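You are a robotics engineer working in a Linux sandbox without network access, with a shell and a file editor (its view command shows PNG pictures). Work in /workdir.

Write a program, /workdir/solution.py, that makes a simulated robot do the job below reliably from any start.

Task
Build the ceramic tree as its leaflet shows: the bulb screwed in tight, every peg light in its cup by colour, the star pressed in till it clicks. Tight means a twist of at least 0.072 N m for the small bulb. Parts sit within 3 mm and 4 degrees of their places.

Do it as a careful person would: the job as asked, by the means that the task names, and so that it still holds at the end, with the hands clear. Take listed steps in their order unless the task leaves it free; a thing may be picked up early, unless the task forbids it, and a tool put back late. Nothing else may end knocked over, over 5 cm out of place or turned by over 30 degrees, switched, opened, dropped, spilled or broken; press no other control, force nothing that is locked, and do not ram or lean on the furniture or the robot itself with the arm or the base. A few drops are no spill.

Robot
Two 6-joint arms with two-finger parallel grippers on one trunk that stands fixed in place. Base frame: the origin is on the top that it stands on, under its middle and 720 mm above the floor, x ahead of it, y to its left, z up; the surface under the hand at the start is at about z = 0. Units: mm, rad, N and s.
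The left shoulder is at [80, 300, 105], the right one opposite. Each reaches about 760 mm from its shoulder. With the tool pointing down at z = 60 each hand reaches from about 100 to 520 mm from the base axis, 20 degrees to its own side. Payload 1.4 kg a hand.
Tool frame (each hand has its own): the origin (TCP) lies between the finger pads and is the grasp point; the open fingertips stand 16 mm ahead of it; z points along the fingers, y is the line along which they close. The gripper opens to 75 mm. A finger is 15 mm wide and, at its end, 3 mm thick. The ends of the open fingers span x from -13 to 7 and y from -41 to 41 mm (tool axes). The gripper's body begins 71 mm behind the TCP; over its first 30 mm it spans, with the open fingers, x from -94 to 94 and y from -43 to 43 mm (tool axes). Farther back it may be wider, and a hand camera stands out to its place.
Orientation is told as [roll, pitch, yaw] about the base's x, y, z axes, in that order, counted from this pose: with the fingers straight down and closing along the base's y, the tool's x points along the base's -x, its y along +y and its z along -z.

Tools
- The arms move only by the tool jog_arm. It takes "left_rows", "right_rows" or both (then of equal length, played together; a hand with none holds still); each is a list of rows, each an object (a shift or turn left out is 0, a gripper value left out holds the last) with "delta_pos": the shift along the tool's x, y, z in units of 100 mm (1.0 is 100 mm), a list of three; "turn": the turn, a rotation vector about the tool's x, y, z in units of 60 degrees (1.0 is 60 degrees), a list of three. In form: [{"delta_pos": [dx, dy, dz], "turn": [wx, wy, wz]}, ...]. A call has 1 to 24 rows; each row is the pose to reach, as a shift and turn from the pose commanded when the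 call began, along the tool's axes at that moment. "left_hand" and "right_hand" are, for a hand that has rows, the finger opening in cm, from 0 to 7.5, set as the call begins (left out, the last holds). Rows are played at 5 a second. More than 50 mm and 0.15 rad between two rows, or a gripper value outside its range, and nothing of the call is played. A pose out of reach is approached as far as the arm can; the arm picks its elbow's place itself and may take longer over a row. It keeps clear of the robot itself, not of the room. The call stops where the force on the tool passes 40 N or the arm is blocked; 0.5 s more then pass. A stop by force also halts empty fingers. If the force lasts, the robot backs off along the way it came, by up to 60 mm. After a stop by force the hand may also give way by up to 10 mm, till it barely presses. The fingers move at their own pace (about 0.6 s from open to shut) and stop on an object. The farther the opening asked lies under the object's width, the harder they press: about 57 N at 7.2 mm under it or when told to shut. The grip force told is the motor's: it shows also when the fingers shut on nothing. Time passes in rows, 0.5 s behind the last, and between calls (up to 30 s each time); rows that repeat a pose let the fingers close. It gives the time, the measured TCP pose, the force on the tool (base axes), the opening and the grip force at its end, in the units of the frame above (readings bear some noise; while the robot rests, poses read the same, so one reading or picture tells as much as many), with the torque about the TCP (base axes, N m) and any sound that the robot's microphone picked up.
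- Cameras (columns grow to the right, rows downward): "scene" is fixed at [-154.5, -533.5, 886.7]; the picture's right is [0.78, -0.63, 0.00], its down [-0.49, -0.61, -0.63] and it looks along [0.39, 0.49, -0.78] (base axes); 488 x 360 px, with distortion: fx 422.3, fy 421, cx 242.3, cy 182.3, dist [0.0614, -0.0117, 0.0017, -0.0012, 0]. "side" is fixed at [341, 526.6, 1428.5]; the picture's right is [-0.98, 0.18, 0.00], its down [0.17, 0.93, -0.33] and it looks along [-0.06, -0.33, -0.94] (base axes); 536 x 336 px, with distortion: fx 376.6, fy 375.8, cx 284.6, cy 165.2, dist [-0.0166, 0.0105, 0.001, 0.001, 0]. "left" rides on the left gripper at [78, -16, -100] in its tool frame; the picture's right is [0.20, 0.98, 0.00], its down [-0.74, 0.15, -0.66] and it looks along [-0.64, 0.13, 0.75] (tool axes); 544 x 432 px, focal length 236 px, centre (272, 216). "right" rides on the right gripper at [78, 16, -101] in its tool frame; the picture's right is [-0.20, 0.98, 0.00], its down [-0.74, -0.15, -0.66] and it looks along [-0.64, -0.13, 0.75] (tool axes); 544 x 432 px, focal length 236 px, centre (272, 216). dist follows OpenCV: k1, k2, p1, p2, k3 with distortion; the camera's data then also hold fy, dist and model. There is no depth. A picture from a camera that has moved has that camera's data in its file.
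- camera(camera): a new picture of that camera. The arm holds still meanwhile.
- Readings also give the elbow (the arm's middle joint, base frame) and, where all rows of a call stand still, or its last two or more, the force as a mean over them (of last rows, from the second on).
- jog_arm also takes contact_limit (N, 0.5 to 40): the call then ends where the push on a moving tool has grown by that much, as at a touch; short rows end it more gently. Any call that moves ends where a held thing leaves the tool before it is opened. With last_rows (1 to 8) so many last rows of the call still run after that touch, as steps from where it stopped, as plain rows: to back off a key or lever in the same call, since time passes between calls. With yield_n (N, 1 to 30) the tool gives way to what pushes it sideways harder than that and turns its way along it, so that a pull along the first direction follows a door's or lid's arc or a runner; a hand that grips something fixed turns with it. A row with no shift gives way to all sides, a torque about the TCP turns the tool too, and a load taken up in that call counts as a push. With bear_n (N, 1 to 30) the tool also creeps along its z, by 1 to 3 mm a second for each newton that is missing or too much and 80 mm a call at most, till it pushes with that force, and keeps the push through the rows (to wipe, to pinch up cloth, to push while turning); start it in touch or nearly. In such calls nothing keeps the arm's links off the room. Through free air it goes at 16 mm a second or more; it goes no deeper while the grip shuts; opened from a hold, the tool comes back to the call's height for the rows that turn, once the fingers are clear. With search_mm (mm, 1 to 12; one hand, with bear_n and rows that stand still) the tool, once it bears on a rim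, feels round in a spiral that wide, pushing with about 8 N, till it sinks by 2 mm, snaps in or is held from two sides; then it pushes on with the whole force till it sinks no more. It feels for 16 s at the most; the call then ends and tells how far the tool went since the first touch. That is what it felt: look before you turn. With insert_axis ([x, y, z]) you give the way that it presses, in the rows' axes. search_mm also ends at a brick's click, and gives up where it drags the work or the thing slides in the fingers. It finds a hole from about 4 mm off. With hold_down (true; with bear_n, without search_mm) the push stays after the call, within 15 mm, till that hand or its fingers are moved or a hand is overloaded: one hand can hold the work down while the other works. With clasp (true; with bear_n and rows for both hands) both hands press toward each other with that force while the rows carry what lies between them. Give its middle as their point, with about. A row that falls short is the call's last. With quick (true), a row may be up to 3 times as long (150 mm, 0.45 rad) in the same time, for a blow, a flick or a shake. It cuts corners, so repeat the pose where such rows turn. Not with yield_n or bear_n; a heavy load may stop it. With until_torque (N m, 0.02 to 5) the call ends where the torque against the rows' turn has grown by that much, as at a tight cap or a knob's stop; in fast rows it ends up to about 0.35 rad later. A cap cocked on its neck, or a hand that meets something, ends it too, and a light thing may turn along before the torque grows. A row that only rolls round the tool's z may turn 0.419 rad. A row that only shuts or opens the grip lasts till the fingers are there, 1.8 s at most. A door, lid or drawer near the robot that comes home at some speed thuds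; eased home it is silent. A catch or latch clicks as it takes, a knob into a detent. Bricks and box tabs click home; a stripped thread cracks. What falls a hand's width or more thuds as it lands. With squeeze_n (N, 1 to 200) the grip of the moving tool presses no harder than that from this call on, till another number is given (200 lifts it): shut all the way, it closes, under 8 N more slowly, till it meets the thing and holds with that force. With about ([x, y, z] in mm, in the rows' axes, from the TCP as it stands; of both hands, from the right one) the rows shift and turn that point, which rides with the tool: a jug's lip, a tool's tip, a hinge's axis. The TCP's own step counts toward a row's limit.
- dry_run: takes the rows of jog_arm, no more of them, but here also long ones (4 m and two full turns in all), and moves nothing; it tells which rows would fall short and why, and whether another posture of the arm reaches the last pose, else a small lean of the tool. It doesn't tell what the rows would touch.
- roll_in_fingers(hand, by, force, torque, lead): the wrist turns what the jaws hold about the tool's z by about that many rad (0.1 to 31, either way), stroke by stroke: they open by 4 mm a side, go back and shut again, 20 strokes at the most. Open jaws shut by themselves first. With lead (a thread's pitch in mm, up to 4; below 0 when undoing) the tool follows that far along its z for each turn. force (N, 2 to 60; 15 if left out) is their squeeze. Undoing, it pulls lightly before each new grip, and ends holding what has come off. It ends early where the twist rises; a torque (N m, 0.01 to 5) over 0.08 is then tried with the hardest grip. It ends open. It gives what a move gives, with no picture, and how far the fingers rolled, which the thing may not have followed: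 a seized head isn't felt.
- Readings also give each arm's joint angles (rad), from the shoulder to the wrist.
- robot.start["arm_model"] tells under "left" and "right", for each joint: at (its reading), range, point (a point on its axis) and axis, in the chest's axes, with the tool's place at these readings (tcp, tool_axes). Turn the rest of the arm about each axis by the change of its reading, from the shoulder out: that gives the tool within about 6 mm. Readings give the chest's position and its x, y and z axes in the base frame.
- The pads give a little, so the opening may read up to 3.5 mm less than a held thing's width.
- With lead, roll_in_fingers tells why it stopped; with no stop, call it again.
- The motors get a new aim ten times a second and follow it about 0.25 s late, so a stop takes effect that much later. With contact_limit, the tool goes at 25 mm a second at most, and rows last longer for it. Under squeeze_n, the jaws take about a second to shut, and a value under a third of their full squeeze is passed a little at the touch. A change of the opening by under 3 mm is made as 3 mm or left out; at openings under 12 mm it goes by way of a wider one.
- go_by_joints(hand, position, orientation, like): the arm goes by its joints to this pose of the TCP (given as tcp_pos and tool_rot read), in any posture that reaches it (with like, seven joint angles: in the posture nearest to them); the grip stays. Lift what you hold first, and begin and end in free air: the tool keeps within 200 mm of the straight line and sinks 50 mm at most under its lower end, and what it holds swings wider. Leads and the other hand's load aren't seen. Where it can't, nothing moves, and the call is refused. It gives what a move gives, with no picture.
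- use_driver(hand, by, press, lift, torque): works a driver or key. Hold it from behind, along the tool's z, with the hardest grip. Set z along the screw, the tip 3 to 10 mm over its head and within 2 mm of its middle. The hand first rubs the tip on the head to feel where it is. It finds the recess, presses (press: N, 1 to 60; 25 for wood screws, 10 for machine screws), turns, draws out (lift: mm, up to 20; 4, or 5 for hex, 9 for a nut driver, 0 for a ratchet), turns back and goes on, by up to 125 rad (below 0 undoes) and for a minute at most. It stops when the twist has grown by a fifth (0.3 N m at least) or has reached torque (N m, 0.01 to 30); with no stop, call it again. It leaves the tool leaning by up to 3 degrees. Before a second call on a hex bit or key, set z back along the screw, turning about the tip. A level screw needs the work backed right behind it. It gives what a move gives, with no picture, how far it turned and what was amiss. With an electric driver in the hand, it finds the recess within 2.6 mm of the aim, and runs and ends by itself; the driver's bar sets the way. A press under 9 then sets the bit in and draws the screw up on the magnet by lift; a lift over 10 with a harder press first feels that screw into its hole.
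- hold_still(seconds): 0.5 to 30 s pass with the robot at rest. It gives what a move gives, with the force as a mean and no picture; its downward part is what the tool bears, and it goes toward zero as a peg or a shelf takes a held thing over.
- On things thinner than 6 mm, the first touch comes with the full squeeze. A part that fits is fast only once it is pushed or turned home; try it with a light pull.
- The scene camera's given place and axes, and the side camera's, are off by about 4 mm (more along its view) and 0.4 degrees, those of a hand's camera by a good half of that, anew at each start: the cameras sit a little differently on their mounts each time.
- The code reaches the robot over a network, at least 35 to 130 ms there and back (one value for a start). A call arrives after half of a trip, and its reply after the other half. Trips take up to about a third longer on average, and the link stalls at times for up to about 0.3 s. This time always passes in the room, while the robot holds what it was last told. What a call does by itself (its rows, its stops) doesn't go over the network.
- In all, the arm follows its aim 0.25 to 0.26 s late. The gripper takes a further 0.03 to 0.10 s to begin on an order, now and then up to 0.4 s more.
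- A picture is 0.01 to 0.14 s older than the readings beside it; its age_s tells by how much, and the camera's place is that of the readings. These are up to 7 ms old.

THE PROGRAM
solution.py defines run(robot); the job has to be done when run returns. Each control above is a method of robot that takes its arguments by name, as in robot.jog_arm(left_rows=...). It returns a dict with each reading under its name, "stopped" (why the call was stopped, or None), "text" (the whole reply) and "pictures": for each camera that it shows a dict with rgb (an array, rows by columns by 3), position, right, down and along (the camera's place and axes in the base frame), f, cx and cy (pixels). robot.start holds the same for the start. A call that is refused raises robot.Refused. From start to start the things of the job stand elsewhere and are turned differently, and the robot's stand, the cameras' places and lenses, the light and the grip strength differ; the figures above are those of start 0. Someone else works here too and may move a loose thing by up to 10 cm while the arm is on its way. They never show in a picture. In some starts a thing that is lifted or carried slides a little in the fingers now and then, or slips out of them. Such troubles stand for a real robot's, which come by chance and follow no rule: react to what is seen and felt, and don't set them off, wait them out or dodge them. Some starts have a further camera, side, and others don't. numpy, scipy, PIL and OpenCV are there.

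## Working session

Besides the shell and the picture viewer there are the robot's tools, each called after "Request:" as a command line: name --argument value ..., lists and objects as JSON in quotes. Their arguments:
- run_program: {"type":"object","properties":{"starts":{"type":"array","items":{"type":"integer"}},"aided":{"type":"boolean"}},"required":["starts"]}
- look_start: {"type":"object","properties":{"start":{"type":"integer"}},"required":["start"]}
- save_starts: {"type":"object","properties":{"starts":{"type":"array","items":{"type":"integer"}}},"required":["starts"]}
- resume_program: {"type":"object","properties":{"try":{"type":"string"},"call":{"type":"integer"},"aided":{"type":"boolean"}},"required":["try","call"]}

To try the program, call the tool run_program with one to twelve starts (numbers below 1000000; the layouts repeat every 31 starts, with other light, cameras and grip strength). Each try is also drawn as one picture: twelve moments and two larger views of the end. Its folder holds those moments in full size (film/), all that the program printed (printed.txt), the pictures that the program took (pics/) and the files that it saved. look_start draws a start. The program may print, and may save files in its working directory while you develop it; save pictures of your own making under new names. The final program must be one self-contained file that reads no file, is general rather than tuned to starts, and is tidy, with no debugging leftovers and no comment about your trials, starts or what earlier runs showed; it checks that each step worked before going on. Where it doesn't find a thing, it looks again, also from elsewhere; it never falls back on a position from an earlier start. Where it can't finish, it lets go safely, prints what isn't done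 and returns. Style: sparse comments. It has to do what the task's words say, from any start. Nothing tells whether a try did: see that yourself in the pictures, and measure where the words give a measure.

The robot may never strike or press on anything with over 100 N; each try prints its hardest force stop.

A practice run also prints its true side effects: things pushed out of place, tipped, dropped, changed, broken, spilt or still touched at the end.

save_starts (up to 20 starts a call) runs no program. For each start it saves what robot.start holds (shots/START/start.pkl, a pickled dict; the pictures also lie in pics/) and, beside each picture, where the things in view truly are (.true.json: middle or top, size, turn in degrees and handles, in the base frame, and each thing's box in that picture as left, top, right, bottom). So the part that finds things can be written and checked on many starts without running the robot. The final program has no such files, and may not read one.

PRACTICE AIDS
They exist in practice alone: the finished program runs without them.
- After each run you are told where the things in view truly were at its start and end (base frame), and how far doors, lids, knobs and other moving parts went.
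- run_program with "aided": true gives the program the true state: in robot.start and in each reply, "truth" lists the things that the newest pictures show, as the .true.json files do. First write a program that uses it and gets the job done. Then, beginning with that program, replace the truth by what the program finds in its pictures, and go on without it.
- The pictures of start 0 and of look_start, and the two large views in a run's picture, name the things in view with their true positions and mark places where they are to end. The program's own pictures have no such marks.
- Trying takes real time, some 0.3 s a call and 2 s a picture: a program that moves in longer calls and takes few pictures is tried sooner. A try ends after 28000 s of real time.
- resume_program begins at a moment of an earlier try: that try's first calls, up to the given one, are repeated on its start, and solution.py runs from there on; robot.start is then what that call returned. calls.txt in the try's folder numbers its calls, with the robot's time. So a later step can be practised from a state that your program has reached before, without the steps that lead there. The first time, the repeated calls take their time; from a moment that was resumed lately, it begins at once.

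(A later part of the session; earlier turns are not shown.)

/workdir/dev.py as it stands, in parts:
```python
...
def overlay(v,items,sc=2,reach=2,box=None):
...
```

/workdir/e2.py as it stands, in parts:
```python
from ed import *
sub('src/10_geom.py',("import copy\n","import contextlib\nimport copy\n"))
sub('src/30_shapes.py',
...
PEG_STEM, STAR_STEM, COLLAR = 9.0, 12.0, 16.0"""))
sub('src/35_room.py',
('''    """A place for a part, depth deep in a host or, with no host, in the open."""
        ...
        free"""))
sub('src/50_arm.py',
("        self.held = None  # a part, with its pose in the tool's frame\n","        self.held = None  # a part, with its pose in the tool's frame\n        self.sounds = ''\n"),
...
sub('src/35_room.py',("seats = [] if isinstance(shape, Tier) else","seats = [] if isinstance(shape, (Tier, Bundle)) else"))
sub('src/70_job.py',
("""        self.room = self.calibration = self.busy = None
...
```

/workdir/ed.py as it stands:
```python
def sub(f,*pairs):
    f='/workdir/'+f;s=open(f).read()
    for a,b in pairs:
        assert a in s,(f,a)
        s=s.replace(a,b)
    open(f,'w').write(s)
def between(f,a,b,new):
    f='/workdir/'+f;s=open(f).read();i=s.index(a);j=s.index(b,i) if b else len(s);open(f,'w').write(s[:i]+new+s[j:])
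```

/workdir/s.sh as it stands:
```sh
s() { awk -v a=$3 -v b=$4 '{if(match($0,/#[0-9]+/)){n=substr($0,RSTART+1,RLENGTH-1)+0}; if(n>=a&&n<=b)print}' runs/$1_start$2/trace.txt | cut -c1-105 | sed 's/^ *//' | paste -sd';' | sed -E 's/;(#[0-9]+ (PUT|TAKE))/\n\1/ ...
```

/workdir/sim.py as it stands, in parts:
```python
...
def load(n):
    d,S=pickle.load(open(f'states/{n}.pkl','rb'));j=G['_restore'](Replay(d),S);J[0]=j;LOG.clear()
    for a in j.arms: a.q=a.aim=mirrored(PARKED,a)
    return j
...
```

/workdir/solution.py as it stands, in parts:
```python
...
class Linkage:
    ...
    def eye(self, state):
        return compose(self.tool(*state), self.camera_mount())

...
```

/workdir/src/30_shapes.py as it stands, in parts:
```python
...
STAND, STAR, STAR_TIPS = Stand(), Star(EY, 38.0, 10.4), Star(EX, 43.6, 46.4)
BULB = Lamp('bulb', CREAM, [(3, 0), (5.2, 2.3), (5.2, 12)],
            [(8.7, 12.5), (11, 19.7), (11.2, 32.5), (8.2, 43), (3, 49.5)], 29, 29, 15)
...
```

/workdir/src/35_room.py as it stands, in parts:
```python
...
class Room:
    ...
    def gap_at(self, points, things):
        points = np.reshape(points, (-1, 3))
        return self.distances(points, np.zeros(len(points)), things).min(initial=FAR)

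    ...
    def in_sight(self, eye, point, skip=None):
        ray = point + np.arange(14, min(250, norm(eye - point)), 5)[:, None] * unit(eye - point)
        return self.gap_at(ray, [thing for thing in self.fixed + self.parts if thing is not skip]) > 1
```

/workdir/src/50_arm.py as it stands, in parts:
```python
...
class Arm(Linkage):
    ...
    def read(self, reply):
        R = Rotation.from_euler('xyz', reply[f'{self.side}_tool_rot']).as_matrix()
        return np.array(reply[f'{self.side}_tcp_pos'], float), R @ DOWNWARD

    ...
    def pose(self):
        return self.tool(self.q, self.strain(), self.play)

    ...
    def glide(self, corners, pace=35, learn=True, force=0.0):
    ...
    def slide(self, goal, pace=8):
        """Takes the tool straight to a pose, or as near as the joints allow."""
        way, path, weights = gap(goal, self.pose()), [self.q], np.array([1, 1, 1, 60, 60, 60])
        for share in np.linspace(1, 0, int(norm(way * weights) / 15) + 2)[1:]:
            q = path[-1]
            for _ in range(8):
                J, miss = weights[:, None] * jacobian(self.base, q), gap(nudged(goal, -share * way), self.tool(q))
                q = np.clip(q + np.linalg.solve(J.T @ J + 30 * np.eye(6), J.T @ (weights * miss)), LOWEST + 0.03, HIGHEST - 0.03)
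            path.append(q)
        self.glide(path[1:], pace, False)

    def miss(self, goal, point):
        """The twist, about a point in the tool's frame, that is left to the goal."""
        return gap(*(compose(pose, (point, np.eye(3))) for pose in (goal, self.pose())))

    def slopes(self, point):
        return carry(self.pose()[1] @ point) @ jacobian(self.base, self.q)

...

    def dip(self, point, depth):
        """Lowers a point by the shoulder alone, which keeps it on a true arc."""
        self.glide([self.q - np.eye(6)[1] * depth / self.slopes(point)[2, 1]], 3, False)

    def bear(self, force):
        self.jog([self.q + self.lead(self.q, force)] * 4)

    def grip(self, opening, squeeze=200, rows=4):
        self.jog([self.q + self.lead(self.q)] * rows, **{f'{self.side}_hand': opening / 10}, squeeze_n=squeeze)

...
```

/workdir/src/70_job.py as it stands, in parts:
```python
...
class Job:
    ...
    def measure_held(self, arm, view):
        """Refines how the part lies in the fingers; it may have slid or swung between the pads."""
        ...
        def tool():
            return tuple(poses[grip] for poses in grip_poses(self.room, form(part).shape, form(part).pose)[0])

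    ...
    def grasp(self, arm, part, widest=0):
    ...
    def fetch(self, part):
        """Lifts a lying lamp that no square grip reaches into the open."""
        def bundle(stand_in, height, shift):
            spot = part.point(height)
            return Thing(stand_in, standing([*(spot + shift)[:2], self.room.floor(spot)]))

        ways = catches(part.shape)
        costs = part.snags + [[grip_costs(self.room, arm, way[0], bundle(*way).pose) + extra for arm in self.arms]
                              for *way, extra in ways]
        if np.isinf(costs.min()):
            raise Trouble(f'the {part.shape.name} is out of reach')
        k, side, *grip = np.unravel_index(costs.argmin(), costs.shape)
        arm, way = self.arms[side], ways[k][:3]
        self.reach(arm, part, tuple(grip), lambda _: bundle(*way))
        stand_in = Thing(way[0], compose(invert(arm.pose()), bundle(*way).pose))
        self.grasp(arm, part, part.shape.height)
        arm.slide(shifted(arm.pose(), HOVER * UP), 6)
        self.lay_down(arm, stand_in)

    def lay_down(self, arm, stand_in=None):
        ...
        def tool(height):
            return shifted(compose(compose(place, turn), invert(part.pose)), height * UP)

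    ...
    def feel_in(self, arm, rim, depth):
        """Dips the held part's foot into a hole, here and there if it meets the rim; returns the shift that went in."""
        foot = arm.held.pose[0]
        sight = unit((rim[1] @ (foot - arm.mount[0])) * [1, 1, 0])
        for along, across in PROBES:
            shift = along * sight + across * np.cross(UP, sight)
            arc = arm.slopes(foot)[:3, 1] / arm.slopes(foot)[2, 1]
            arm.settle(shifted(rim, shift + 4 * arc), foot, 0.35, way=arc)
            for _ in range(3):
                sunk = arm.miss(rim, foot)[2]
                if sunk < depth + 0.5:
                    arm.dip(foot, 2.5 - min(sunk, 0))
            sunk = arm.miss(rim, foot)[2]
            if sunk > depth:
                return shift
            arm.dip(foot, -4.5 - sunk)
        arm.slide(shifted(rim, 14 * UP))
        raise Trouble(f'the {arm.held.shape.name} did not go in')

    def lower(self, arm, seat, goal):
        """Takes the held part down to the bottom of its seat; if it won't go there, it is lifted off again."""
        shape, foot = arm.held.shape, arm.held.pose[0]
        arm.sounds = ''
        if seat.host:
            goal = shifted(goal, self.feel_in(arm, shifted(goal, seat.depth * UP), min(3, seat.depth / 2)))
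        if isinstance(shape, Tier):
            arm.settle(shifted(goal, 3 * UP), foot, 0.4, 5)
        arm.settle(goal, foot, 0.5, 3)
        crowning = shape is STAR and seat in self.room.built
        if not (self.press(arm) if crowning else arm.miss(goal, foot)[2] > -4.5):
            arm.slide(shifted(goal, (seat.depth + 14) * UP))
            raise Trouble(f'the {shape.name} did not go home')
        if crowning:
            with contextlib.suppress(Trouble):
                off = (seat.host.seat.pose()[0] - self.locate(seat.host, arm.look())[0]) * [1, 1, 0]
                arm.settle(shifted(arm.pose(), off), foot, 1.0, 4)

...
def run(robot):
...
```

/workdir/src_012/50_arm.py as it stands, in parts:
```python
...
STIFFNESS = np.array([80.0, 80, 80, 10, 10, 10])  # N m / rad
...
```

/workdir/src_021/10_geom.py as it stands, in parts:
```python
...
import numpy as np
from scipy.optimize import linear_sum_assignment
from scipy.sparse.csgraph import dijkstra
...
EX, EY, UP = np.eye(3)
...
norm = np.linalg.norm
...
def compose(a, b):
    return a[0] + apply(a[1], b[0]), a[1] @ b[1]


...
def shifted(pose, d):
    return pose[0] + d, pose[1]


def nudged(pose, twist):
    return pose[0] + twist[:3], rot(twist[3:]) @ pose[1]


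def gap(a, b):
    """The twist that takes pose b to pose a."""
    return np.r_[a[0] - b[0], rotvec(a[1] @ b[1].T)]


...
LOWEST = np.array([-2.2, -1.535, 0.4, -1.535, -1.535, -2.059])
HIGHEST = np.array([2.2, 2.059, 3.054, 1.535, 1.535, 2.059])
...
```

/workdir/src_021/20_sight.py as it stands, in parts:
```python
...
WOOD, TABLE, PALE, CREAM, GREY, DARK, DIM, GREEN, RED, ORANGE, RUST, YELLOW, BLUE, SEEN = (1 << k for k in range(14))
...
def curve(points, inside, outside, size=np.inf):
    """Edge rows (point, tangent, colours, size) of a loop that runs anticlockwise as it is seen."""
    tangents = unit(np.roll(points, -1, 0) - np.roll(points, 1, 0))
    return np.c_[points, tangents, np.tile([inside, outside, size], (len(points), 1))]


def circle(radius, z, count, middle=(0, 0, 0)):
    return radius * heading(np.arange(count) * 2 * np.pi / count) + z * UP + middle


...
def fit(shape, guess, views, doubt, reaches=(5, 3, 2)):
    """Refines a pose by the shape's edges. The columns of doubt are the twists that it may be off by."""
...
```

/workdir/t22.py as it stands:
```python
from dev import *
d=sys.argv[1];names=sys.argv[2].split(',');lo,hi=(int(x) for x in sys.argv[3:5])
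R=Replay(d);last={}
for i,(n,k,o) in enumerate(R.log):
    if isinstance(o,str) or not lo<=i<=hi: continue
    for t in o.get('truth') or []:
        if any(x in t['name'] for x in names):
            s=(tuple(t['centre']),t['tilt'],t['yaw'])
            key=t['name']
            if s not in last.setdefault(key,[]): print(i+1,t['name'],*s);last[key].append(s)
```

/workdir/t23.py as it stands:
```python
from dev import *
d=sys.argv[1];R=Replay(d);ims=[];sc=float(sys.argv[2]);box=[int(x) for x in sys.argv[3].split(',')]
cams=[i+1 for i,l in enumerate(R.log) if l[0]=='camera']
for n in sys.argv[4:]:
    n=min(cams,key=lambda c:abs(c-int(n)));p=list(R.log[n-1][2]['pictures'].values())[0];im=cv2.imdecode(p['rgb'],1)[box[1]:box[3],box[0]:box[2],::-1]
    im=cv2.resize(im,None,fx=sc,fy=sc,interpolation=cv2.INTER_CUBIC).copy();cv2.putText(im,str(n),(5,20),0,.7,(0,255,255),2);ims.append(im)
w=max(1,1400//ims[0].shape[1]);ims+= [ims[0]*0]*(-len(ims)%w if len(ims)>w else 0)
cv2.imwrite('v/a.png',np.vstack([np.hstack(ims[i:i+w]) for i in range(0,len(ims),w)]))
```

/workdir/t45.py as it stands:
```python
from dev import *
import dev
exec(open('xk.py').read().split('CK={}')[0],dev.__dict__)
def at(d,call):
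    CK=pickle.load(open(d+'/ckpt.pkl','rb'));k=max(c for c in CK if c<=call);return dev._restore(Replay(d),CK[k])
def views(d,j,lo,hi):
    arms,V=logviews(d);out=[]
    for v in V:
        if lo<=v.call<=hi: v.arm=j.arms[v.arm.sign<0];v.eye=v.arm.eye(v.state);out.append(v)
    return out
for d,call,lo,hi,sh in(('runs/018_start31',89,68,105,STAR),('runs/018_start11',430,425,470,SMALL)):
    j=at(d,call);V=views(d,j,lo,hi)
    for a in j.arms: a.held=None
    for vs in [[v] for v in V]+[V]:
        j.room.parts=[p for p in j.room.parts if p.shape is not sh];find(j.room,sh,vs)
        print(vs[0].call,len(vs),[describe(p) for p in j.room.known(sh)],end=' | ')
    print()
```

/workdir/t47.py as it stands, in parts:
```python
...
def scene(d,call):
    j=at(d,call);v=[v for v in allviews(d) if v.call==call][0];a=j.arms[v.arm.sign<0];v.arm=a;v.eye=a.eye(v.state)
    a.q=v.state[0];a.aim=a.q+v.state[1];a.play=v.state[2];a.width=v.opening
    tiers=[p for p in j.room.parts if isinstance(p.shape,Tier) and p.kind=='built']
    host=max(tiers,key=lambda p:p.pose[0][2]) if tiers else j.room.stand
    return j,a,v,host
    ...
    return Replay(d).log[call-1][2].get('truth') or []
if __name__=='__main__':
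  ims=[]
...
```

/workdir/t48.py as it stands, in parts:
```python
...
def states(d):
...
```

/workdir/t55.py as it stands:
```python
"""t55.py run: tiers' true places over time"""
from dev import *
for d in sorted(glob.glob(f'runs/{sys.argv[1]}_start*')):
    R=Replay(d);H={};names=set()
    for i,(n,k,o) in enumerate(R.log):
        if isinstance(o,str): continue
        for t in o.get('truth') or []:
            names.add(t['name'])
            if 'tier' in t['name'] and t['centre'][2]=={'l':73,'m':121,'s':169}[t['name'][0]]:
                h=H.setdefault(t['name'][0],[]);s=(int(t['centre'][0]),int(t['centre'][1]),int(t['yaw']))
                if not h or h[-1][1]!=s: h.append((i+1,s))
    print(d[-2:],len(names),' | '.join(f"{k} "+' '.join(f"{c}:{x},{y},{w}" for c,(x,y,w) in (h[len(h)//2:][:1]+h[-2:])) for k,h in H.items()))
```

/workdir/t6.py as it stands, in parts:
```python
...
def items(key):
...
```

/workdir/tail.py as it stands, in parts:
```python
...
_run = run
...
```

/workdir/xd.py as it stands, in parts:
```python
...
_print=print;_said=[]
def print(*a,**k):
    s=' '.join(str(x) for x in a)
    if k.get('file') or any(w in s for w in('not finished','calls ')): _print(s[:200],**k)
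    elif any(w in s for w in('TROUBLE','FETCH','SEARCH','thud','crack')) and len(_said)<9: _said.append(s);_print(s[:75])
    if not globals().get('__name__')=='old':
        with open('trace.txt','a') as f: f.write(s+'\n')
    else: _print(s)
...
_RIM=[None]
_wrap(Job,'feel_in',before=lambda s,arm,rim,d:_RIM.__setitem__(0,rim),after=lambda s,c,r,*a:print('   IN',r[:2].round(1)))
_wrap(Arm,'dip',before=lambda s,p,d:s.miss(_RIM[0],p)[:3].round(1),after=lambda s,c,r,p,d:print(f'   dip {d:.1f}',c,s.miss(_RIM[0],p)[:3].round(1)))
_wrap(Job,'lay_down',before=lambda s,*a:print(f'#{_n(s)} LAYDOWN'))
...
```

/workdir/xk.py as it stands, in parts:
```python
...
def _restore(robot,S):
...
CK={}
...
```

```bash
cd /workdir && export OMP_NUM_THREADS=1 OPENBLAS_NUM_THREADS=1; . ./s.sh; s 022 110 52 110 | cut -c1-1100; grep -E "screw" runs/022_start110/trace.txt | awk '{print $2,$3,$4,$5,$6}' | paste -sd';'; grep -E "TROUBLE|FETCH|SEARCH|EXAM|LAYD|STRAI" runs/022_start110/trace.txt | cut -c1-60 | paste -sd';'; grep " IN " runs/022_start110/trace.txt | awk '{$1="";print}' | paste -sd' '; s 022 110 1235 1302 | cut -c1-1500; python3 t55.py 022 | tail -1
```

```text
#52 TAKE right bulb(282,-379,37 S) az 0 tilt -22.5;#60 held [-0.2 0.7 0.6|-0.1 0.2 0.1] [ 81 105];width 20.9
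#60 PUT right [249. 133.  51.] built;#63 held [-0.1 0.1 0.5|0.3 0.3 -0.1] [ 56 109];host [0.1 -1.1 -0.4|-0.3 0.1 -0.0] [200 238] -1.1;#68 held [-0.0 0.0 0.1|-0.4 0.2 0.2] [ 51 107];host [-0.4 -0.7 -0.0|-0.3 0.1 0.0] [189 244] -1.1;#73 held [-0.1 -0.0 0.1|-0.2 -0.3 0.1] [ 51 109];host [-0.7 -0.6 -0.3|-0.3 0.1 -0.0] [191 244] -1.1;dip 4.0 [-0.3 -0.1 -1.5] [0.1 0.2 2.9];dip 2.5 [0.1 0.2 2.9] [0.3 0.  3. ];dip 2.5 [0.3 0.  3. ] [0.4 0.1 3.2];IN [0. 0.];#83 down [0.4 0.1 -1.8|0.5 -0.3 -0.1];host [-0.1 -1.0 -0.4|-0.3 0.1 -0.0] [212 236] -1.1;#86 TROUBLE the bulb does not sit right [0.0 0.0 0.0|-0.0 -0.0 -0.0] 0.01304945054945055;#86 SEARCH bulb;#92 EXAMINE bulb(296,-68,11 T91);found ['bulb(296,-66,12 T93)']
#96 TAKE left bulb(296,-66,12 T93) az 90 tilt 67.5;#107 held [-1.0 -0.2 0.4|0.6 -0.6 1.3] [55 72];width 20.9
#107 PUT left [249. 133.  51.] built
#210 7.4 0.02 0.08 6;#220 6.2 0.06 0.05 6;#230 4.9 0.03 0.08 6;#239 3.4 0.04 0.05 6;#248 2.4 0.04 0.06 6;#258 1.2 0.04 0.07 6;#267 1.0 0.08 0.10 6;#273 1.0 0.26 0.24 14
#86 TROUBLE the bulb does not sit right [0.0 0.0 0.0|-0.0 -0;#86 SEARCH bulb;#92 EXAMINE bulb(296,-68,11 T91);#274 FETCH redl(128,259,6 T90);#283 TROUBLE the fingers missed the red peg light;#284 SEARCH red peg light;#285 EXAMINE redl(128,242,6 T90);#291 FETCH redl(129,242,7 T91);#305 TROUBLE the fingers missed the red peg light;#306 SEARCH red peg light;#307 FETCH redl(126,233,6 T89);#320 LAYDOWN;#368 STRAIGHT [-0.4 0.2 -0.5|-0.0 0.1 -0.4];#368 EXAMINE redl(396,193,20 T89);#577 TROUBLE the yellow peg light did not go in;#726 EXAMINE yell(302,-82,8 T90);#763 STRAIGHT [-0.4 -1.4 -0.6|-0.0 -0.2 -1.3];#820 STRAIGHT [-0.6 -1.7 0.3|0.2 -0.0 -0.3];#957 STRAIGHT [-0.0 -2.3 -0.5|0.2 0.2 0.2];#1063 STRAIGHT [0.0 -1.6 -0.7|-0.2 -0.1 -0.2];#1179 EXAMINE oral(351,-202,17 T90);#1249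 STRAIGHT [0.1 -1.2 -0.6|-0.1 0.2 -0.1];#1289 TROUBLE no clear way for the right arm
 [0. 0.]  [ 0.8 -1.8]  [0. 0.]  [ 0.4 -2. ]  [0. 0.]  [ 0. -0.]  [-2. -0.4]  [-1.4 -1.4]  [ 0. -0.]  [0. 0.]  [0. 0.]  [0. 0.]  [0. 0.]  [0. 0.]  [0. 0.]  [0. 0.]  [-1.8 -0.7]  [0. 0.]  [0. 0.]  [0. 0.]
#1236 held [-0.8 -0.2 -0.3|0.8 -1.7 -0.3] [46 58];width 11.0
#1236 PUT left [277. 150. 157.] built;#1239 held [-0.3 0.2 0.2|-0.5 -0.5 0.1] [46 57];host [0.4 -0.2 1.6|0.0 0.1 0.0] [132 266] -90.6;#1242 held [-0.1 0.0 0.1|-0.2 -0.2 0.1] [38 63];host [0.2 0.7 -0.2|-0.0 -0.2 0.2] [137 277] -90.5;dip 6.4 [ 0.5 -0.6 -3.9] [-1.1  0.5  3.4];dip 2.5 [-1.1  0.5  3.4] [-2.   0.9  6.7];IN [0. 0.];#1246 down [-0.1 0.3 -0.3|-0.9 -1.3 -0.1];host [0.3 -0.1 -0.0|0.1 -0.1 -0.5] [115 260] -91.0;#1249 check [-0.2 0.1 -1.1|0.2 1.1 -0.2] 0.5325842696629214;#1249 STRAIGHT [0.1 -1.2 -0.6|-0.1 0.2 -0.1]
#1249 TAKE right stas(362,-385,42 S) az 180 tilt -37.5;#1261 held [0.3 0.3 0.4|-0.9 -1.3 0.4] [ 65 115];width 11.8
#1261 PUT right [249. 134. 191.] built;#1266 held [0.2 -0.2 -0.3|-0.8 1.7 0.1] [ 66 130];host [0.2 -0.2 -0.5|-0.1 0.2 -0.1] [ 87 225] -91.0;#1270 held [-0.1 -0.1 -0.1|0.2 -0.2 0.1] [ 64 131];host [-0.1 -0.3 -0.5|0.0 -0.1 -0.1] [ 93 221] -91.2;dip 6.8 [ 0.3  0.9 -4.3] [-0.9 -1.5  6.6];IN [0. 0.];bear 6 [249.5 129.4 237.8] [-0.8, -2.6, 0.7];bear 9 [249.7 129.4 237.4] [-0.4, 0.7, 6.4];SOUND 1280 snap;bear 12 [248.9 128.7 236.3] [-2.8, -6.4, 4.2];bear 0 [248.4 128.  237.1] [-4.7, -9.2, -9.3];host [-1.2 -2.0 0.2|-0.2 0.4 0.1] [ 78 242] -91.1;#1285 down [0.2 -1.0 -0.4|2.0 -1.4 -1.0];host [2.1 4.1 0.9|-0.0 0.0 -0.1] [ 69 250] -91.2;#1288 check [-0.4 -0.1 -0.1|-2.8 1.5 0.5] 0.7643229166666666;#1289 TROUBLE no clear way for the right arm;#1301 inspected [];calls 1302 pics 183 cpu 193
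72 8 
```

```bash
cd /workdir && export OMP_NUM_THREADS=1 OPENBLAS_NUM_THREADS=1; python3 t22.py runs/022_start110 "large tree" 340 1302 | awk '{print $1,$5,$6,$9}' | tr -d '(,' | sed 's/\.0//g' | paste -sd';'; python3 t22.py runs/022_start110 "medium tree" 800 1302 | awk '{print $1,$5,$6,$9}' | tr -d '(,' | sed 's/\.0//g'| paste -sd';';python3 t22.py runs/022_start110 "small tree" 1040 1302 | awk '{print $1,$5,$6,$8,$9}' | tr -d '(,' | sed 's/\.0//g'| paste -sd';'; python3 t22.py runs/022_start110 bulb 0 300 | paste -sd';' | cut -c1-700; python3 t48.py 022 110:73:85 110:1270:1287 | cut -c1-130; . ./s.sh; s 022 110 520 580 | cut -c1-2000 | tail -1;  python3 t23.py runs/022_start110 1 60,20,500,340 73 86 1288
```

```text
341 244 139 30;344 244 139 30;349 244 138 30;351 245 138 30;356 244 138 30;357 244 138 30;358 244 138 31;359 245 138 30;360 245 138 31;361 245 138 30;363 246 137 31;405 246 138 31;428 245 138 31;460 246 138 32;613 245 137 32;663 246 137 32
801 245 136 30;805 245 136 30;808 246 137 30;809 245 136 30;810 245 137 30;811 246 137 30;812 246 137 31;813 246 138 30;814 246 138 30;831 246 139 30;833 244 139 30;834 244 138 31;835 244 138 30;836 244 138 30;841 245 138 30;842 245 138 30;898 245 139 30;928 244 138 30;969 245 139 30;971 244 139 30;977 244 138 30;990 244 139 30;998 245 138 31;1009 244 138 31;1010 245 138 30;1011 245 138 30;1281 245 137 30;1290 248 138 30;1291 247 138 30
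1041 244 138 0 30;1043 245 138 0 30;1052 246 136 2 30;1053 245 138 2 30;1054 245 138 2 30;1058 244 138 1 30;1059 245 138 1 30;1061 245 138 0 30;1082 245 137 0 31;1110 245 138 0 31;1153 245 137 0 30;1245 246 138 0 29;1274 246 138 0 30;1281 245 136 1 30;1283 245 136 1 30;1284 246 138 1 30;1287 246 137 0 30;1290 250 139 2 29;1292 249 137 0 31
1 small bulb (288.0, -373.0, 37.0) 0 -93.0;58 small bulb (289.0, -372.0, 37.0) 0 -93.0;59 small bulb (286.0, -372.0, 65.0) 0 -93.0;61 small bulb (385.0, -156.0, 163.0) 9 -56.0;62 small bulb (243.0, 137.0, 106.0) 1 -20.0;90 small bulb (296.0, -61.0, 11.0) 94 157.0;105 small bulb (296.0, -61.0, 11.0) 94 156.0;106 small bulb (295.0, -61.0, 38.0) 93 156.0;108 small bulb (258.0, 59.0, 196.0) 67 146.0;109 small bulb (246.0, 147.0, 155.0) 18 120.0;110 small bulb (247.0, 140.0, 108.0) 1 119.0;111 small bulb (247.0, 140.0, 107.0) 1 119.0;112 small bulb (246.0, 139.0, 82.0) 1 119.0;113 small bulb (247.0, 141.0, 82.0) 1 120.0;114 small bulb (247.0, 140.0, 82.0) 1 120.0;116 small bulb (246.0, 139.0, 79.
110:73:85 bulb q [ 1.19  0.55  1.21  0.92 -0.03 -0.02]
74 2 [249.1 132.1  81.6] [ 0 -5 -1  0 -1  0]
75 2 [248.7 132.3  81.6] [-1 -5  0  0 -1 -2]
76 2 [248.9 132.2  81.6] [ 0 -6  0  0  0 -1]
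77 2 [248.8 132.2  81.6] [ 0 -5  0  0  0 -2]
78 2 [248.9 132.2  81.7] [ 1 -6  0  0  1  0]
79 2 [249.1 132.1  81.6] [ 1 -5  0  0 -1 -1]
80 2 [249.2 132.   81.7] [ 0 -5  0  0  0  3]
81 6 [248.8 131.9  77.3] [ 0  0 -2  2  2  1]
82 5 [248.6 132.   77.2] [-1  5  0  1  0 -1]
83 5 [248.6 132.   77. ] [ 0  6 -1  1  0  0]
84 6 [248.8 131.8  77.1] [ 1  0  1 -1  0  1]
85 10 [249.4 131.  108.5] [ 2  0  6 -7  0  1]
110:1270:1287 star q [ 1.12  0.5   0.73  1.24 -0.29 -0.35]
1271 2 [248.3 132.9 235.3] (245, 138, 30) [ 0 -1  4 -4  2  1]
1272 2 [248.8 132.9 235.5] (245, 138, 30) [ 0 -2  5 -3 -1  3]
1273 2 [248.6 133.  236. ] (245, 138, 30) [ 0  2 -1  2  1  3]
1274 7 [250.1 136.  225.1] (246, 138, 30) [  0 -13   7  -4   1   0]
1275 6 [249.5 135.1 224.4] (246, 138, 30) [-1  1 11 -2  0  5]
1276 6 [249.7 134.9 221.6] (246, 138, 30) [ 1  0  5 -2  0  2]
1277 2 [249.6 135.2 221. ] (246, 138, 30) [0 1 1 1 0 1]
1278 4 [249.1 135.4 220.9] (246, 138, 30) [-1 30 28 62 15  0]
1279 4 [249.2 135.4 220.5] (246, 138, 30) [  2  51  34 101  28   1]
1280 4 [248.4 134.6 219.3] (246, 138, 30) [ -1  65  53 124  35   2]
1281 5 [247.9 133.9 220.1] (245, 136, 30) [-2  2  9  1  0 -2]
1283 2 [247.8 133.9 221.7] (245, 136, 30) [-1  1  4 -6  0 -2]
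1284 2 [249.4 136.  220.1] (246, 138, 30) [ 1 -2  2  2  2  0]
1285 2 [249.1 135.9 220. ] (246, 138, 30) [1 0 0 3 2 1]
1286 6 [249.6 136.2 221.5] (246, 138, 30) [0 3 0 3 0 0]
1287 12 [252.6 143.8 212.4] (246, 137, 30) [  0 -15  38  59   5   0]
#577 PUT right [178.  91.  52.] built;#579 held [0.2 0.1 -0.0|0.1 0.9 0.0] [33 49];host [-0.1 -0.2 -0.0|0.1 -0.0 0.3] [101 195] -88.7
```

View /workdir/v/a.png

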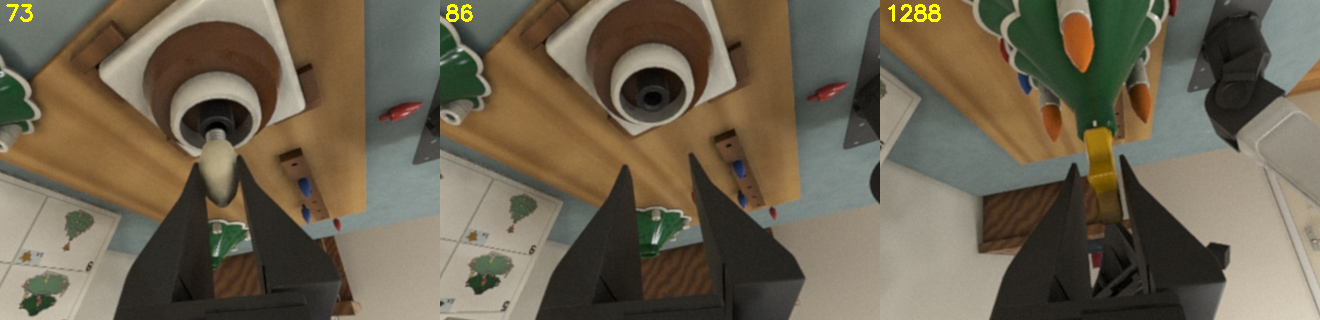

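```bash
cd /workdir && export OMP_NUM_THREADS=1 OPENBLAS_NUM_THREADS=1; python3 - <<'E'
import pickle
r=pickle.load(open('runs/022_start110/rec.pkl','rb'))
for k in range(78,86):
    n,a,o=r['log'][k]
    if n!='camera': print(k+1,len(a.get('right_rows',[])),a.get('right_hand',''),o['right_tcp_pos'],o['right_width'],o['right_finger_force'],o['right_wrist_force'],o.get('heard',''))
E
cat > t59.py <<'E'
exec(open('t47.py').read().split("if __name__")[0])
d='runs/022_start110';ims=[]
for call in (73,86):
    j,a,v,host=scene(d,call);hp=fit(STAND,host.pose,[v],np.diag([1,1,.7,.004,.004,.003]),(5,3,2));items=[(STAND,hp)]
    if call==73: j.measure_held(a,v);items.append((BULB,compose(a.pose(),a.held.pose)))
    class C:
        def edges(s,v,p): return np.vstack([curve(circle(5.5,46,30),DARK,GREY),curve(circle(12,46,40),DARK,GREY)])
    ims.append(overlay(v,items+[(C(),hp)],5,2,(hp[0]+46*UP,55)))
cv2.imwrite('v/a.png',np.clip(np.hstack(ims).astype(float)**.7*5.3,0,255).astype('u1'))
E
python3 t59.py; . ./s.sh; s 022 110 107 135 | cut -c1-700;  s 022 110 470 577 | tail -1 | sed -E 's/host[^;]*;//g; s/held[^;]*;//g' | cut -c1-1500
```

```text
79 2  [234.7, 144.3, 106.3] 20.9 14.5 [-0.2, 1.1, 0.0] 
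80 2  [234.8, 144.2, 106.4] 20.9 13.7 [1.2, 0.9, -1.0] 
81 6  [234.5, 144.2, 101.9] 20.9 13.8 [-1.2, -2.6, -1.8] 
82 5  [234.2, 144.4, 101.7] 20.9 13.7 [-0.5, -2.6, -0.3] 
83 5  [234.1, 144.4, 101.5] 20.9 13.5 [-1.3, -2.5, -1.0] 
84 6 3.44 [234.5, 144.2, 101.7] 33.8 0.0 [-1.0, -2.7, -1.1] 
85 10  [235.8, 142.8, 133.1] 33.8 0.1 [-1.1, -2.8, -1.8] 
#107 held [-1.0 -0.2 0.4|0.6 -0.6 1.3] [55 72];width 20.9
#107 PUT left [249. 133.  51.] built;#111 held [0.2 -0.1 0.6|0.1 0.5 0.1] [53 69];host [0.0 0.0 0.0|0.0 0.0 0.0] [ 2 46] -1.1;#115 held [-0.2 0.1 0.2|-0.0 -0.6 -0.2] [57 67];host [0.0 0.0 0.0|0.0 0.0 0.0] [ 7 66] -1.1;dip 6.6 [-0.2  0.8 -4.1] [-0.2 -0.   0.2];dip 2.5 [-0.2 -0.   0.2] [-0.5 -0.1  0.5];dip 2.5 [-0.5 -0.1  0.5] [-1.1 -0.   0.8];dip -5.3 [-1.1 -0.   0.8] [-0.7  1.9 -2.8];dip 6.3 [-2.3  1.5 -3.8] [-2.8  0.3 -0.4];dip 2.9 [-2.8  0.3 -0.4] [-3.7 -0.5 -0.5];dip 3.0 [-3.7 -0.5 -0.5] [-3.8 -0.2 -0.3];dip -4.2 [-3.8 -0.2 -0.3] [-4.   1.4 -3.5];dip 6.1 [ 2.1 -0.1 -3.6] [ 1.5 -1.7 -1.5];dip 4.0 [ 1.5 -1.7 -1.5] [ 0.3 -1.5 -0.9];dip 3.4 [ 0.3 -1.5 -0.9] [-0.  -0.9 -0.4];dip -4.1 [-0.  -0.
#577 PUT right [178.  91.  52.] built
```

View /workdir/v/a.png

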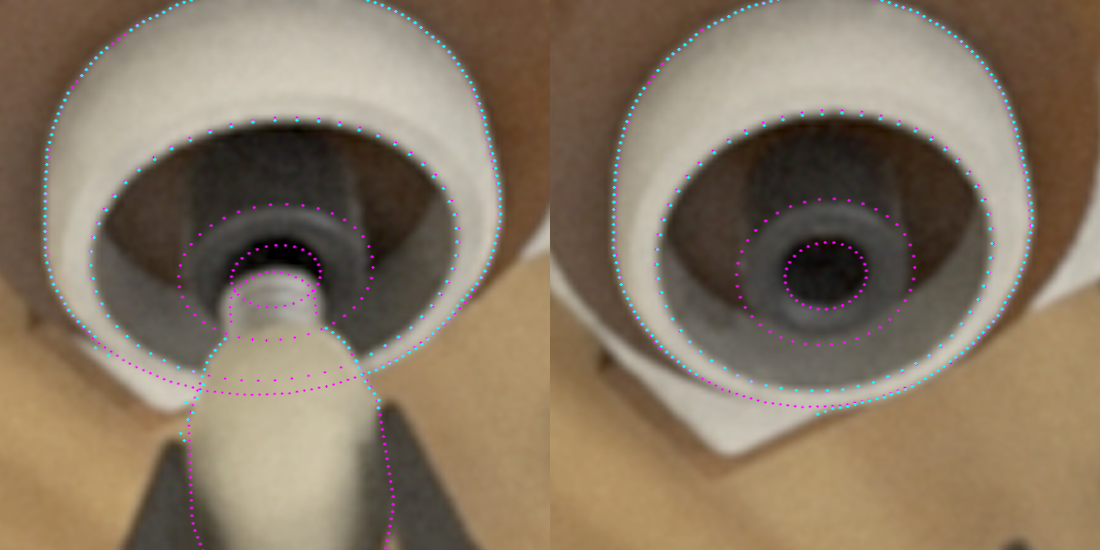

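```bash
cd /workdir && grep -c "bulb does not sit\|bulb is not in" runs/0{17,18,19,20,21}_*/{trace,printed}.txt 2>/dev/null | grep -v ":0"; for f in runs/0{18,21}_*/trace.txt; do awk '/PUT/{p=$0} /down/{d=$0} /check/{c=$0} /screw/{print d,c,$3; exit}' $f | sed -E 's/ +/ /g; s/\] \[[^]]*\]/]/' | cut -c1-120; done; . ./s.sh; s 022 110 107 200 | sed -E 's/host[^;]*;//g; s/held[^;]*;//g' | tail -1 | cut -c450-1500; grep -B30 "yellow peg light did not go" runs/022_start110/trace.txt | head -0;  s 022 110 480 576 | tail -1 | sed -E 's/dip [0-9.]+ \[[^]]*\] //g; s/dip -[^;]*/^/g' | cut -c1-1300
```

```text
runs/018_start26/trace.txt:3
runs/018_start26/printed.txt:3
 #80 down [0.1 -0.4 -1.0|0.5 -0.2 0.1] #83 check [-0.4 -0.7 1.4|1.0 -0.4 0.8] 0.8546255506607929 7.3
 #125 down [0.4 -0.2 -1.4|0.2 -0.1 0.3] #128 check [-1.1 0.5 1.3|-5.3 -1.5 -0.0] 0.5948644793152639 5.0
 #75 down [-0.0 0.2 -0.6|0.8 0.4 0.1] #78 check [0.0 0.1 4.5|4.1 -3.2 -0.2] 0.7922235722964763 7.5
 #99 down [-0.1 -0.3 -1.7|0.2 -0.1 0.3] #102 check [0.1 -0.4 1.8|-0.0 0.1 0.2] 0.6560163154316792 7.5
 #80 down [0.1 0.2 -1.5|0.2 -0.6 0.1] #83 check [-0.3 -0.4 2.1|1.3 -0.5 -0.1] 0.827485380116959 7.7
 #129 down [0.2 -0.7 -3.5|-1.0 0.3 -0.8] #132 check [-0.4 -0.2 2.5|-0.1 -0.3 0.2] 0.652320107599193 7.6
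 #184 down [-0.8 -0.3 -2.4|-0.7 0.5 -1.0] #187 check [-0.6 -0.1 3.1|0.4 -0.4 -0.4] 0.6786500366837858 7.3
 #158 down [-0.8 -0.5 -3.0|0.2 -0.4 -0.1] #161 check [-0.2 0.4 0.5|-1.6 1.8 0.9] 0.9355932203389831 7.0
 #85 down [-0.3 0.1 -1.2|0.4 -0.3 -0.3] #88 check [-0.3 -0.4 1.5|0.2 -0.2 0.6] 0.8973105134474327 7.0
 #167 down [0.3 -0.0 -1.2|0.5 -0.7 0.8] #170 check [0.3 0.8 0.9|-1.0 2.4 -3.6] 0.9175298804780877 7.1
 #108 down [-0.4 0.8 -2.8|0.1 -0.1 -0.9] #111 check [0.8 0.2 0.7|0.1 -0.7 1.8] 0.8894540522210919 7.5
 #84 down [0.1 0.0 -0.2|0.2 -0.6 -0.2] #87 check [-0.6 -0.6 1.3|0.4 -0.1 -0.1] 0.8886554621848739 7.3
 #126 down [0.0 -0.3 -2.1|0.7 -0.0 0.0] #129 check [-0.0 0.8 0.6|-0.5 0.8 2.6] 0.8974729241877256 7.1
 #93 down [-0.2 -0.0 -1.0|1.1 -0.2 0.2] #96 check [-0.3 -0.4 1.3|0.4 0.1 0.5] 0.9136231884057971 7.5
 #83 down [0.3 -0.0 -1.7|-0.0 0.2 -0.7] #86 check [0.8 -0.7 3.3|0.2 0.1 -0.2] 0.8788990825688073 7.1
5] [ 0.3 -1.5 -0.9];dip 3.4 [ 0.3 -1.5 -0.9] [-0.  -0.9 -0.4];dip -4.1 [-0.  -0.9 -0.4] [ 0.1 -0.8 -3.5];dip 6.4 [-1.3 -0.6 -3.9] [-2.  -2.1 -0.8];dip 3.3 [-2.  -2.1 -0.8] [-2.3 -2.1 -0.3];dip 2.8 [-2.3 -2.1 -0.3] [-2.5 -1.4 -0.1];dip -4.4 [-2.5 -1.4 -0.1] [-2.4 -0.9 -3.8];dip 6.2 [ 0.9  2.6 -3.7] [ 0.4  2.1 -2. ];dip 4.5 [ 0.4  2.1 -2. ] [-0.5  0.1 -0.8];dip 3.3 [-0.5  0.1 -0.8] [-0.4  0.5  0.1];dip -4.6 [-0.4  0.5  0.1] [-0.4  0.6 -2.8];dip 6.2 [ 0.8 -1.1 -3.7] [ 0.1 -2.3 -1.7];dip 4.2 [ 0.1 -2.3 -1.7] [-1.4 -2.5 -1.3];dip 3.8 [-1.4 -2.5 -1.3] [-2.  -2.3 -0.9];dip -3.6 [-2.  -2.3 -0.9] [-1.5 -2.  -3.3];dip 6.1 [-0.6  2.7 -3.6] [-1.   0.9  0. ];dip 2.5 [-1.   0.9  0. ] [-1.5  0.8  0.2];dip 2.5 [-1.5  0.8  0.2] [-1.3 -0.9  2.7];IN [ 0.8 -1.8];#189 down [-0.1 -0.1 -1.1|-1.7 0.3 -0.8];#192 check [-0.6 -0.0 2.6|-0.1 -0.4 0.1] 0.9138795986622074;host [1.2 0.0 0.1|-0.2 0.2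 0.0] [157 198] -1.1
#482 held [-0.0 -0.0 0.0|0.2 -1.9 -0.0] [33 51];host [-1.2 0.6 -0.0|0.0 -0.0 0.0] [ 66 161] -89.0;[1.2 0.1 1.7];[1.  0.2 2.6];[0.9 0.3 2.6];^;[-1.5 -0.5  2.2];[-0.4  0.2  2.9];[-0.3  0.   2.9];^;[ 1.2  1.2 -0.2];[ 1.3  1.1 -0. ];[1.8 1.  1.2];^;[-0.4 -2.1  0.6];[-0.3 -2.2  0.6];[-0.3 -1.7  1.4];^;[0.2 2.1 0.4];[0.  2.1 0.5];[0.  2.  0.6];^;[ 1.4 -1.7  1.1];[ 1.3 -1.7  1.3];[ 1.4 -1.7  1.4];^;[-1.9  1.2  2. ];[-2.   0.8  1.9];[-2.   0.6  2. ];^;[-3.6 -1.6 -0.1];[-3.6 -1.6  0. ];[-3.7 -1.7  0.1];^;[3.4 0.8 0.1];[3.4 1.1 0.5];[3.4 1.1 0.5];^
```

```bash
cd /workdir && export OMP_NUM_THREADS=1 OPENBLAS_NUM_THREADS=1; . ./s.sh; s 022 110 460 482 | cut -c1-600; s 022 110 577 620 | tail -2 | sed -E 's/dip [0-9.]+ \[[^]]*\] //g; s/dip -[^;]*/^/g' | cut -c1-700; python3 t48.py 022 110:482:500 110:579:612| cut -c1-110 | grep -v "^[0-9]* 2 "; python3 t47.py 022 110:482 110:579 110:1242
```

```text
#462 down [1.8 0.2 -1.1|0.3 -0.6 1.1];host [0.6 0.3 -0.5|-0.0 -0.0 1.5] [168 335] -89.0;#465 check [-0.4 -0.3 2.1|-1.2 0.8 0.3] 0.7922535211267606
#465 TAKE right yell(224,-354,27 T4) az 40 tilt -7.5;#476 held [0.6 0.9 0.6|-0.3 -2.2 0.1] [38 52];width 11.4
#476 PUT right [178.  90.  53.] built;#479 held [0.7 0.1 0.4|0.1 -0.7 -0.0] [34 53];host [1.8 0.5 -0.8|-0.0 0.0 -0.1] [ 76 186] -89.1;#482 held [-0.0 -0.0 0.0|0.2 -1.9 -0.0] [33 51];host [-1.2 0.6 -0.0|0.0 -0.0 0.0] [ 66 161] -89.0;dip 7.3 [ 0.5 -0.3 -4.8] [1.2 0.1 1.7];dip 2.5 [1.2 0.1 1.7] [1.  0.2 2.6];dip 2.5 [1.  0.2 2.6] [0.9 0.3 2.6];dip -7.1 [0.9 0.3 2.6] [ 0.7 -0.5 -2.4];dip 7.4 [-2.2 -1.3 -4.9] [-1.5 -0.5  2.2];dip 2.5 [-1.5 -0.5  2.2] [-0.4  0.2  2.9];dip 2.5 [-0.4  0.2  2.9] [-0.3  0.   2.9];dip -7.4 [-0.3  0.   2.9] [-1.  -0.7 -4.7];dip 7.4 [ 1.5  0.2 -4.9] [ 1.2  1.2 -0.2];dip 2.
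#577 PUT right [178.  91.  52.] built;#579 held [0.2 0.1 -0.0|0.1 0.9 0.0] [33 49];host [-0.1 -0.2 -0.0|0.1 -0.0 0.3] [101 195] -88.7;#583 held [-0.0 -0.2 -0.0|-0.3 0.2 0.0] [32 50];host [0.2 0.4 -0.1|-0.1 -0.0 0.0] [ 70 180] -88.7;[-0.   0.   0.2];[-0.3 -0.1  1.1];[-0.7 -0.8  1.5];^;[-2.  -0.3  0.9];[-2.2 -0.4  1. ];[-1.3  0.5  2. ];^;[ 2.   0.6 -0.4];[1.5 0.6 1.3];[ 0.8 -0.3  3.2];IN [-2.  -0.4];#615 down [1.6 -0.1 -0.6|-0.4 -0.8 0.2];host [-0.1 -0.8 -0.1|0.1 0.0 -0.9] [ 81 213] -89.6;#618 check [-0.5 0.3 2.7|0.9 -1.8 -0.3] 0.9103139013452914
#618 TAKE right yell(173,-458,16 T3) az 280 tilt -22.5
110:482:500 yellow peg light q [1.25 0.61 1.1  1.31 0.   0.69]
483 7 [178.4  91.8  83.1] (176, 94, 83, 2) (246, 138, 32) [1 3 0 1 2 0]
490 7 [177.6  91.4  76.5] (176, 93, 77, 2) (246, 138, 32) [-1  0  3 -2  2  0]
491 5 [177.8  91.3  75.6] (176, 93, 76, 2) (246, 138, 32) [ 1  8 -6  4  0 -1]
492 5 [178.   91.3  75.5] (176, 93, 76, 2) (246, 138, 32) [0 6 0 0 0 0]
493 7 [178.   91.8  80.5] (176, 93, 81, 2) (246, 138, 32) [-1 -6  3 -2 -2  0]
110:579:612 yellow peg light q [1.24 0.62 1.11 1.32 0.02 0.85]
580 7 [177.9  88.9  78.1] (176, 91, 79, 3) (246, 138, 32) [ 1 -7 -6 -1  4  0]
591 6 [179.3  91.1  77.1] (177, 93, 78, 3) (246, 138, 32) [2 5 0 0 2 2]
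592 5 [179.5  91.2  76.2] (177, 94, 78, 3) (246, 138, 32) [ 0  8 -5  5 -2  0]
593 5 [179.9  91.8  75.8] (177, 94, 77, 3) (246, 138, 32) [ 1  5  1  2  1 -1]
594 7 [180.2  92.1  79. ] (177, 94, 80, 2) (246, 138, 32) [-1 -7  1  0 -3 -1]
602 6 [181.1  91.4  76.4] (179, 94, 78, 2) (246, 138, 32) [ 1  2  2 -2  1  2]
603 5 [181.3  91.5  76.3] (179, 94, 77, 2) (246, 138, 32) [0 6 0 0 0 0]
604 5 [180.5  90.7  75.3] (178, 93, 76, 2) (246, 138, 32) [ 0  5 -3 -1  2  0]
605 7 [180.7  91.3  81.2] (178, 94, 82, 2) (246, 138, 32) [ 0 -1 -1  1  1 -1]
610 7 [177.2  90.6  77.7] (175, 93, 79, 2) (246, 138, 32) [ 0  8 -1  0  0 -1]
611 5 [177.7  90.6  76. ] (175, 93, 77, 3) (246, 138, 32) [ 1  5 -4  4  0  1]
612 5 [178.4  91.5  74.1] (175, 94, 75, 2) (246, 138, 32) [ 1  5 -5  8 -1 -1]
110:482 mine [179.9  90.7  83.4] [250.5 134.7  39.8] [('large ', [246.0, 138.0, 73.0], 32.0), ('yellow', [177.0, 93.0, 84.0], 177.0)]
110:579 mine [178.3  89.6  95.4] [250.3 134.4  39.5] [('large ', [246.0, 138.0, 73.0], 32.0), ('yellow', [176.0, 92.0, 96.0], 167.0)]
110:1242 mine [277.5 150.8 187.5] [248.6 133.9 136.6] [('small ', [245.0, 137.0, 169.0], 30.0), ('orange', [215.0, 154.0, 174.0], 42.0), ('orange', [274.0, 155.0, 186.0], 72.0), ('orange', [245.0, 104.0, 174.0], -101.0)]
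```

View /workdir/v/a.png

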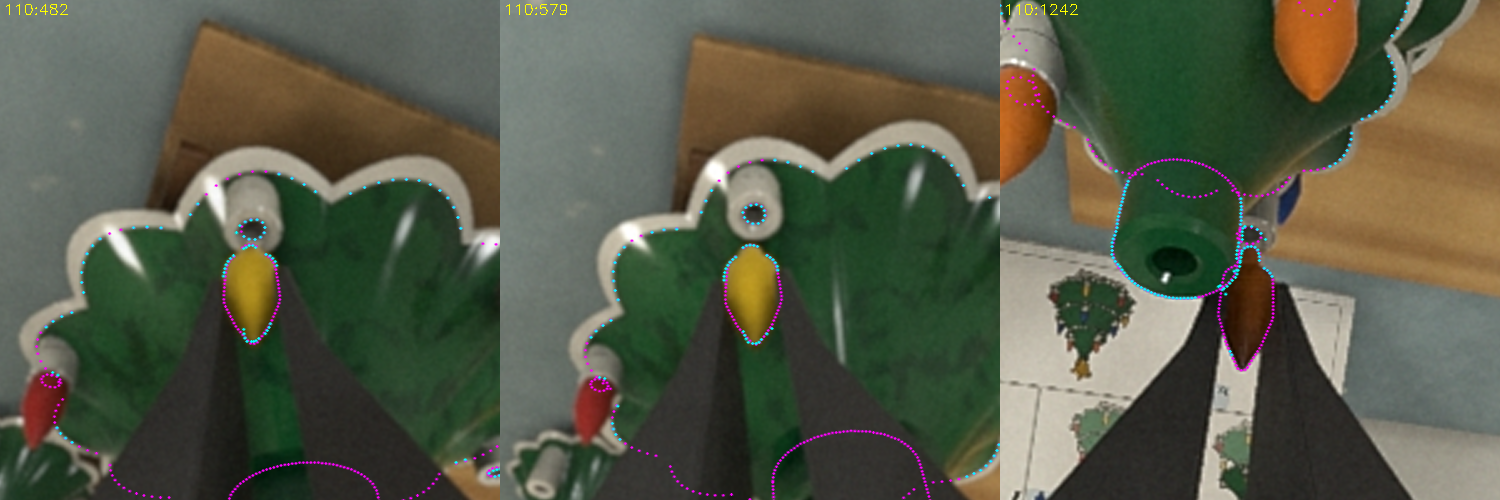

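```bash
cd /workdir && export OMP_NUM_THREADS=1 OPENBLAS_NUM_THREADS=1; python3 - <<'E'
from ed import *
sub('src/10_geom.py',("from scipy.optimize import linear_sum_assignment","from scipy.optimize import least_squares, linear_sum_assignment"))
between('src/50_arm.py',"        way, path, weights = gap(goal","    def miss(","""        way, weights = gap(goal, self.pose()), np.array([1, 1, 1, 60, 60, 60])
        ends = LOWEST + 0.03, HIGHEST - 0.03
        path = [np.clip(self.q, *ends)]
        for share in np.linspace(1, 0, int(norm(way * weights) / 15) + 2)[1:]:
            stop = nudged(goal, -share * way)
            path.append(least_squares(lambda q: weights * gap(stop, self.tool(q)), path[-1], bounds=ends, max_nfev=15, xtol=1e-4).x)
        self.glide(path[1:], pace, False)

""")
sub('src/35_room.py',("return self.gap_at(ray, [thing for thing in self.fixed + self.parts if thing is not skip]) > 1",
"return self.gap_at(ray, [thing for thing in self.fixed + self.parts if thing is not skip and not thing.lost]) > 1"))
sub('src/50_arm.py',("""    def dip(self, point, depth):
        \"\"\"Lowers a point by the shoulder alone, which keeps it on a true arc.\"\"\"
        self.glide([self.q - np.eye(6)[1] * depth / self.slopes(point)[2, 1]], 3, False)
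""","""    def dip(self, point, depth, force=0.0):
        \"\"\"Lowers a point by the shoulder alone, which keeps it on a true arc; farther, if the force needs that.\"\"\"
        lever = -self.slopes(point)[2, 1]
        if force:
            depth = max(depth, force * lever ** 2 / 1000 / STIFFNESS[1])
        self.glide([self.q + np.eye(6)[1] * depth / lever], 3, False)
"""))
sub('src/70_job.py',("""            for _ in range(3):
                sunk = arm.miss(rim, foot)[2]
                if sunk < depth + 0.5:
                    arm.dip(foot, 2.5 - min(sunk, 0))
""","""            for force in (0, 2.5, 4.5):
                sunk = arm.miss(rim, foot)[2]
                if sunk < depth + 0.5:
                    arm.dip(foot, 3 - min(sunk, 0), force)
"""),("min(3, seat.depth / 2)","min(4.5, seat.depth / 2)"),
("""        self.grasp(arm, part, part.shape.height)
""","""        self.grasp(arm, part, part.shape.height)
        with contextlib.suppress(Trouble):  # the lamp may swing into line as it leaves the table
            arm.slide(shifted(arm.pose(), 6 * UP), 3)
"""))
sub('xd.py',("before=lambda s,p,d:s.miss(_RIM[0],p)[:3].round(1),after=lambda s,c,r,p,d:print(f'   dip {d:.1f}',c,s.miss(_RIM[0],p)[:3].round(1))",
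"before=lambda s,p,d,f=0:s.miss(_RIM[0],p)[:3].round(1),after=lambda s,c,r,p,d,f=0:print('   up') if d<0 else print(f'   dip{f}',*([c] if not f else []),s.miss(_RIM[0],p)[:3].round(1))"))
E
cat > mkres.py <<'E'
"""mkres.py run_dir call body.py: solution.py that resumes after that call with Job j restored"""
exec(open('t48.py').read().split("if __name__=='__main__':\n  for arg in sys.argv[2:]:\n    n,lo")[0])
import subprocess
d,call=sys.argv[1],int(sys.argv[2]);CK=pickle.load(open(d+'/ckpt.pkl','rb'));S=CK[max(c for c in CK if c<=call)];T=states(d)
for A in S['arms']:
    h,q,st,pl,rows,o=T[max(c for c in T if c<=call and T[c][0]==A['side'])];A.update(q=q,aim=q+st,play=pl,width=o[h+'_width'])
open('xr.py','w').write(f"STATE={pickle.dumps(S)!r}\nRec.offset={call}\ndef _run(robot):\n    j=_restore(robot,pickle.loads(STATE));room=j.room;arm=j.busy\n"+''.join('    '+l for l in open(sys.argv[3])))
subprocess.run('./mk.sh xd.py xk.py tail.py xr.py',shell=True)
E
cat > b1.py <<'E'
def show(tag): _print(tag,arm.pose()[0].round(1),arm.reply['right_wrist_force'],arm.width,arm.reply.get('heard',''))
def tr():
    r=robot.camera(camera='scene');_print([(t['centre'],t['tilt']) for t in r['truth'] if 'bulb' in t['name']])
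show('start');arm.bear(5);show('bear');arm.bear(0);show('rest');tr()
arm.grip(34.4,15,6);show('open');tr();arm.held=None;arm.slide(shifted(arm.pose(),30*UP));robot.camera(camera='right');tr()
E
python3 mkres.py runs/022_start110 83 b1.py
```

```text
2033 solution.py
```

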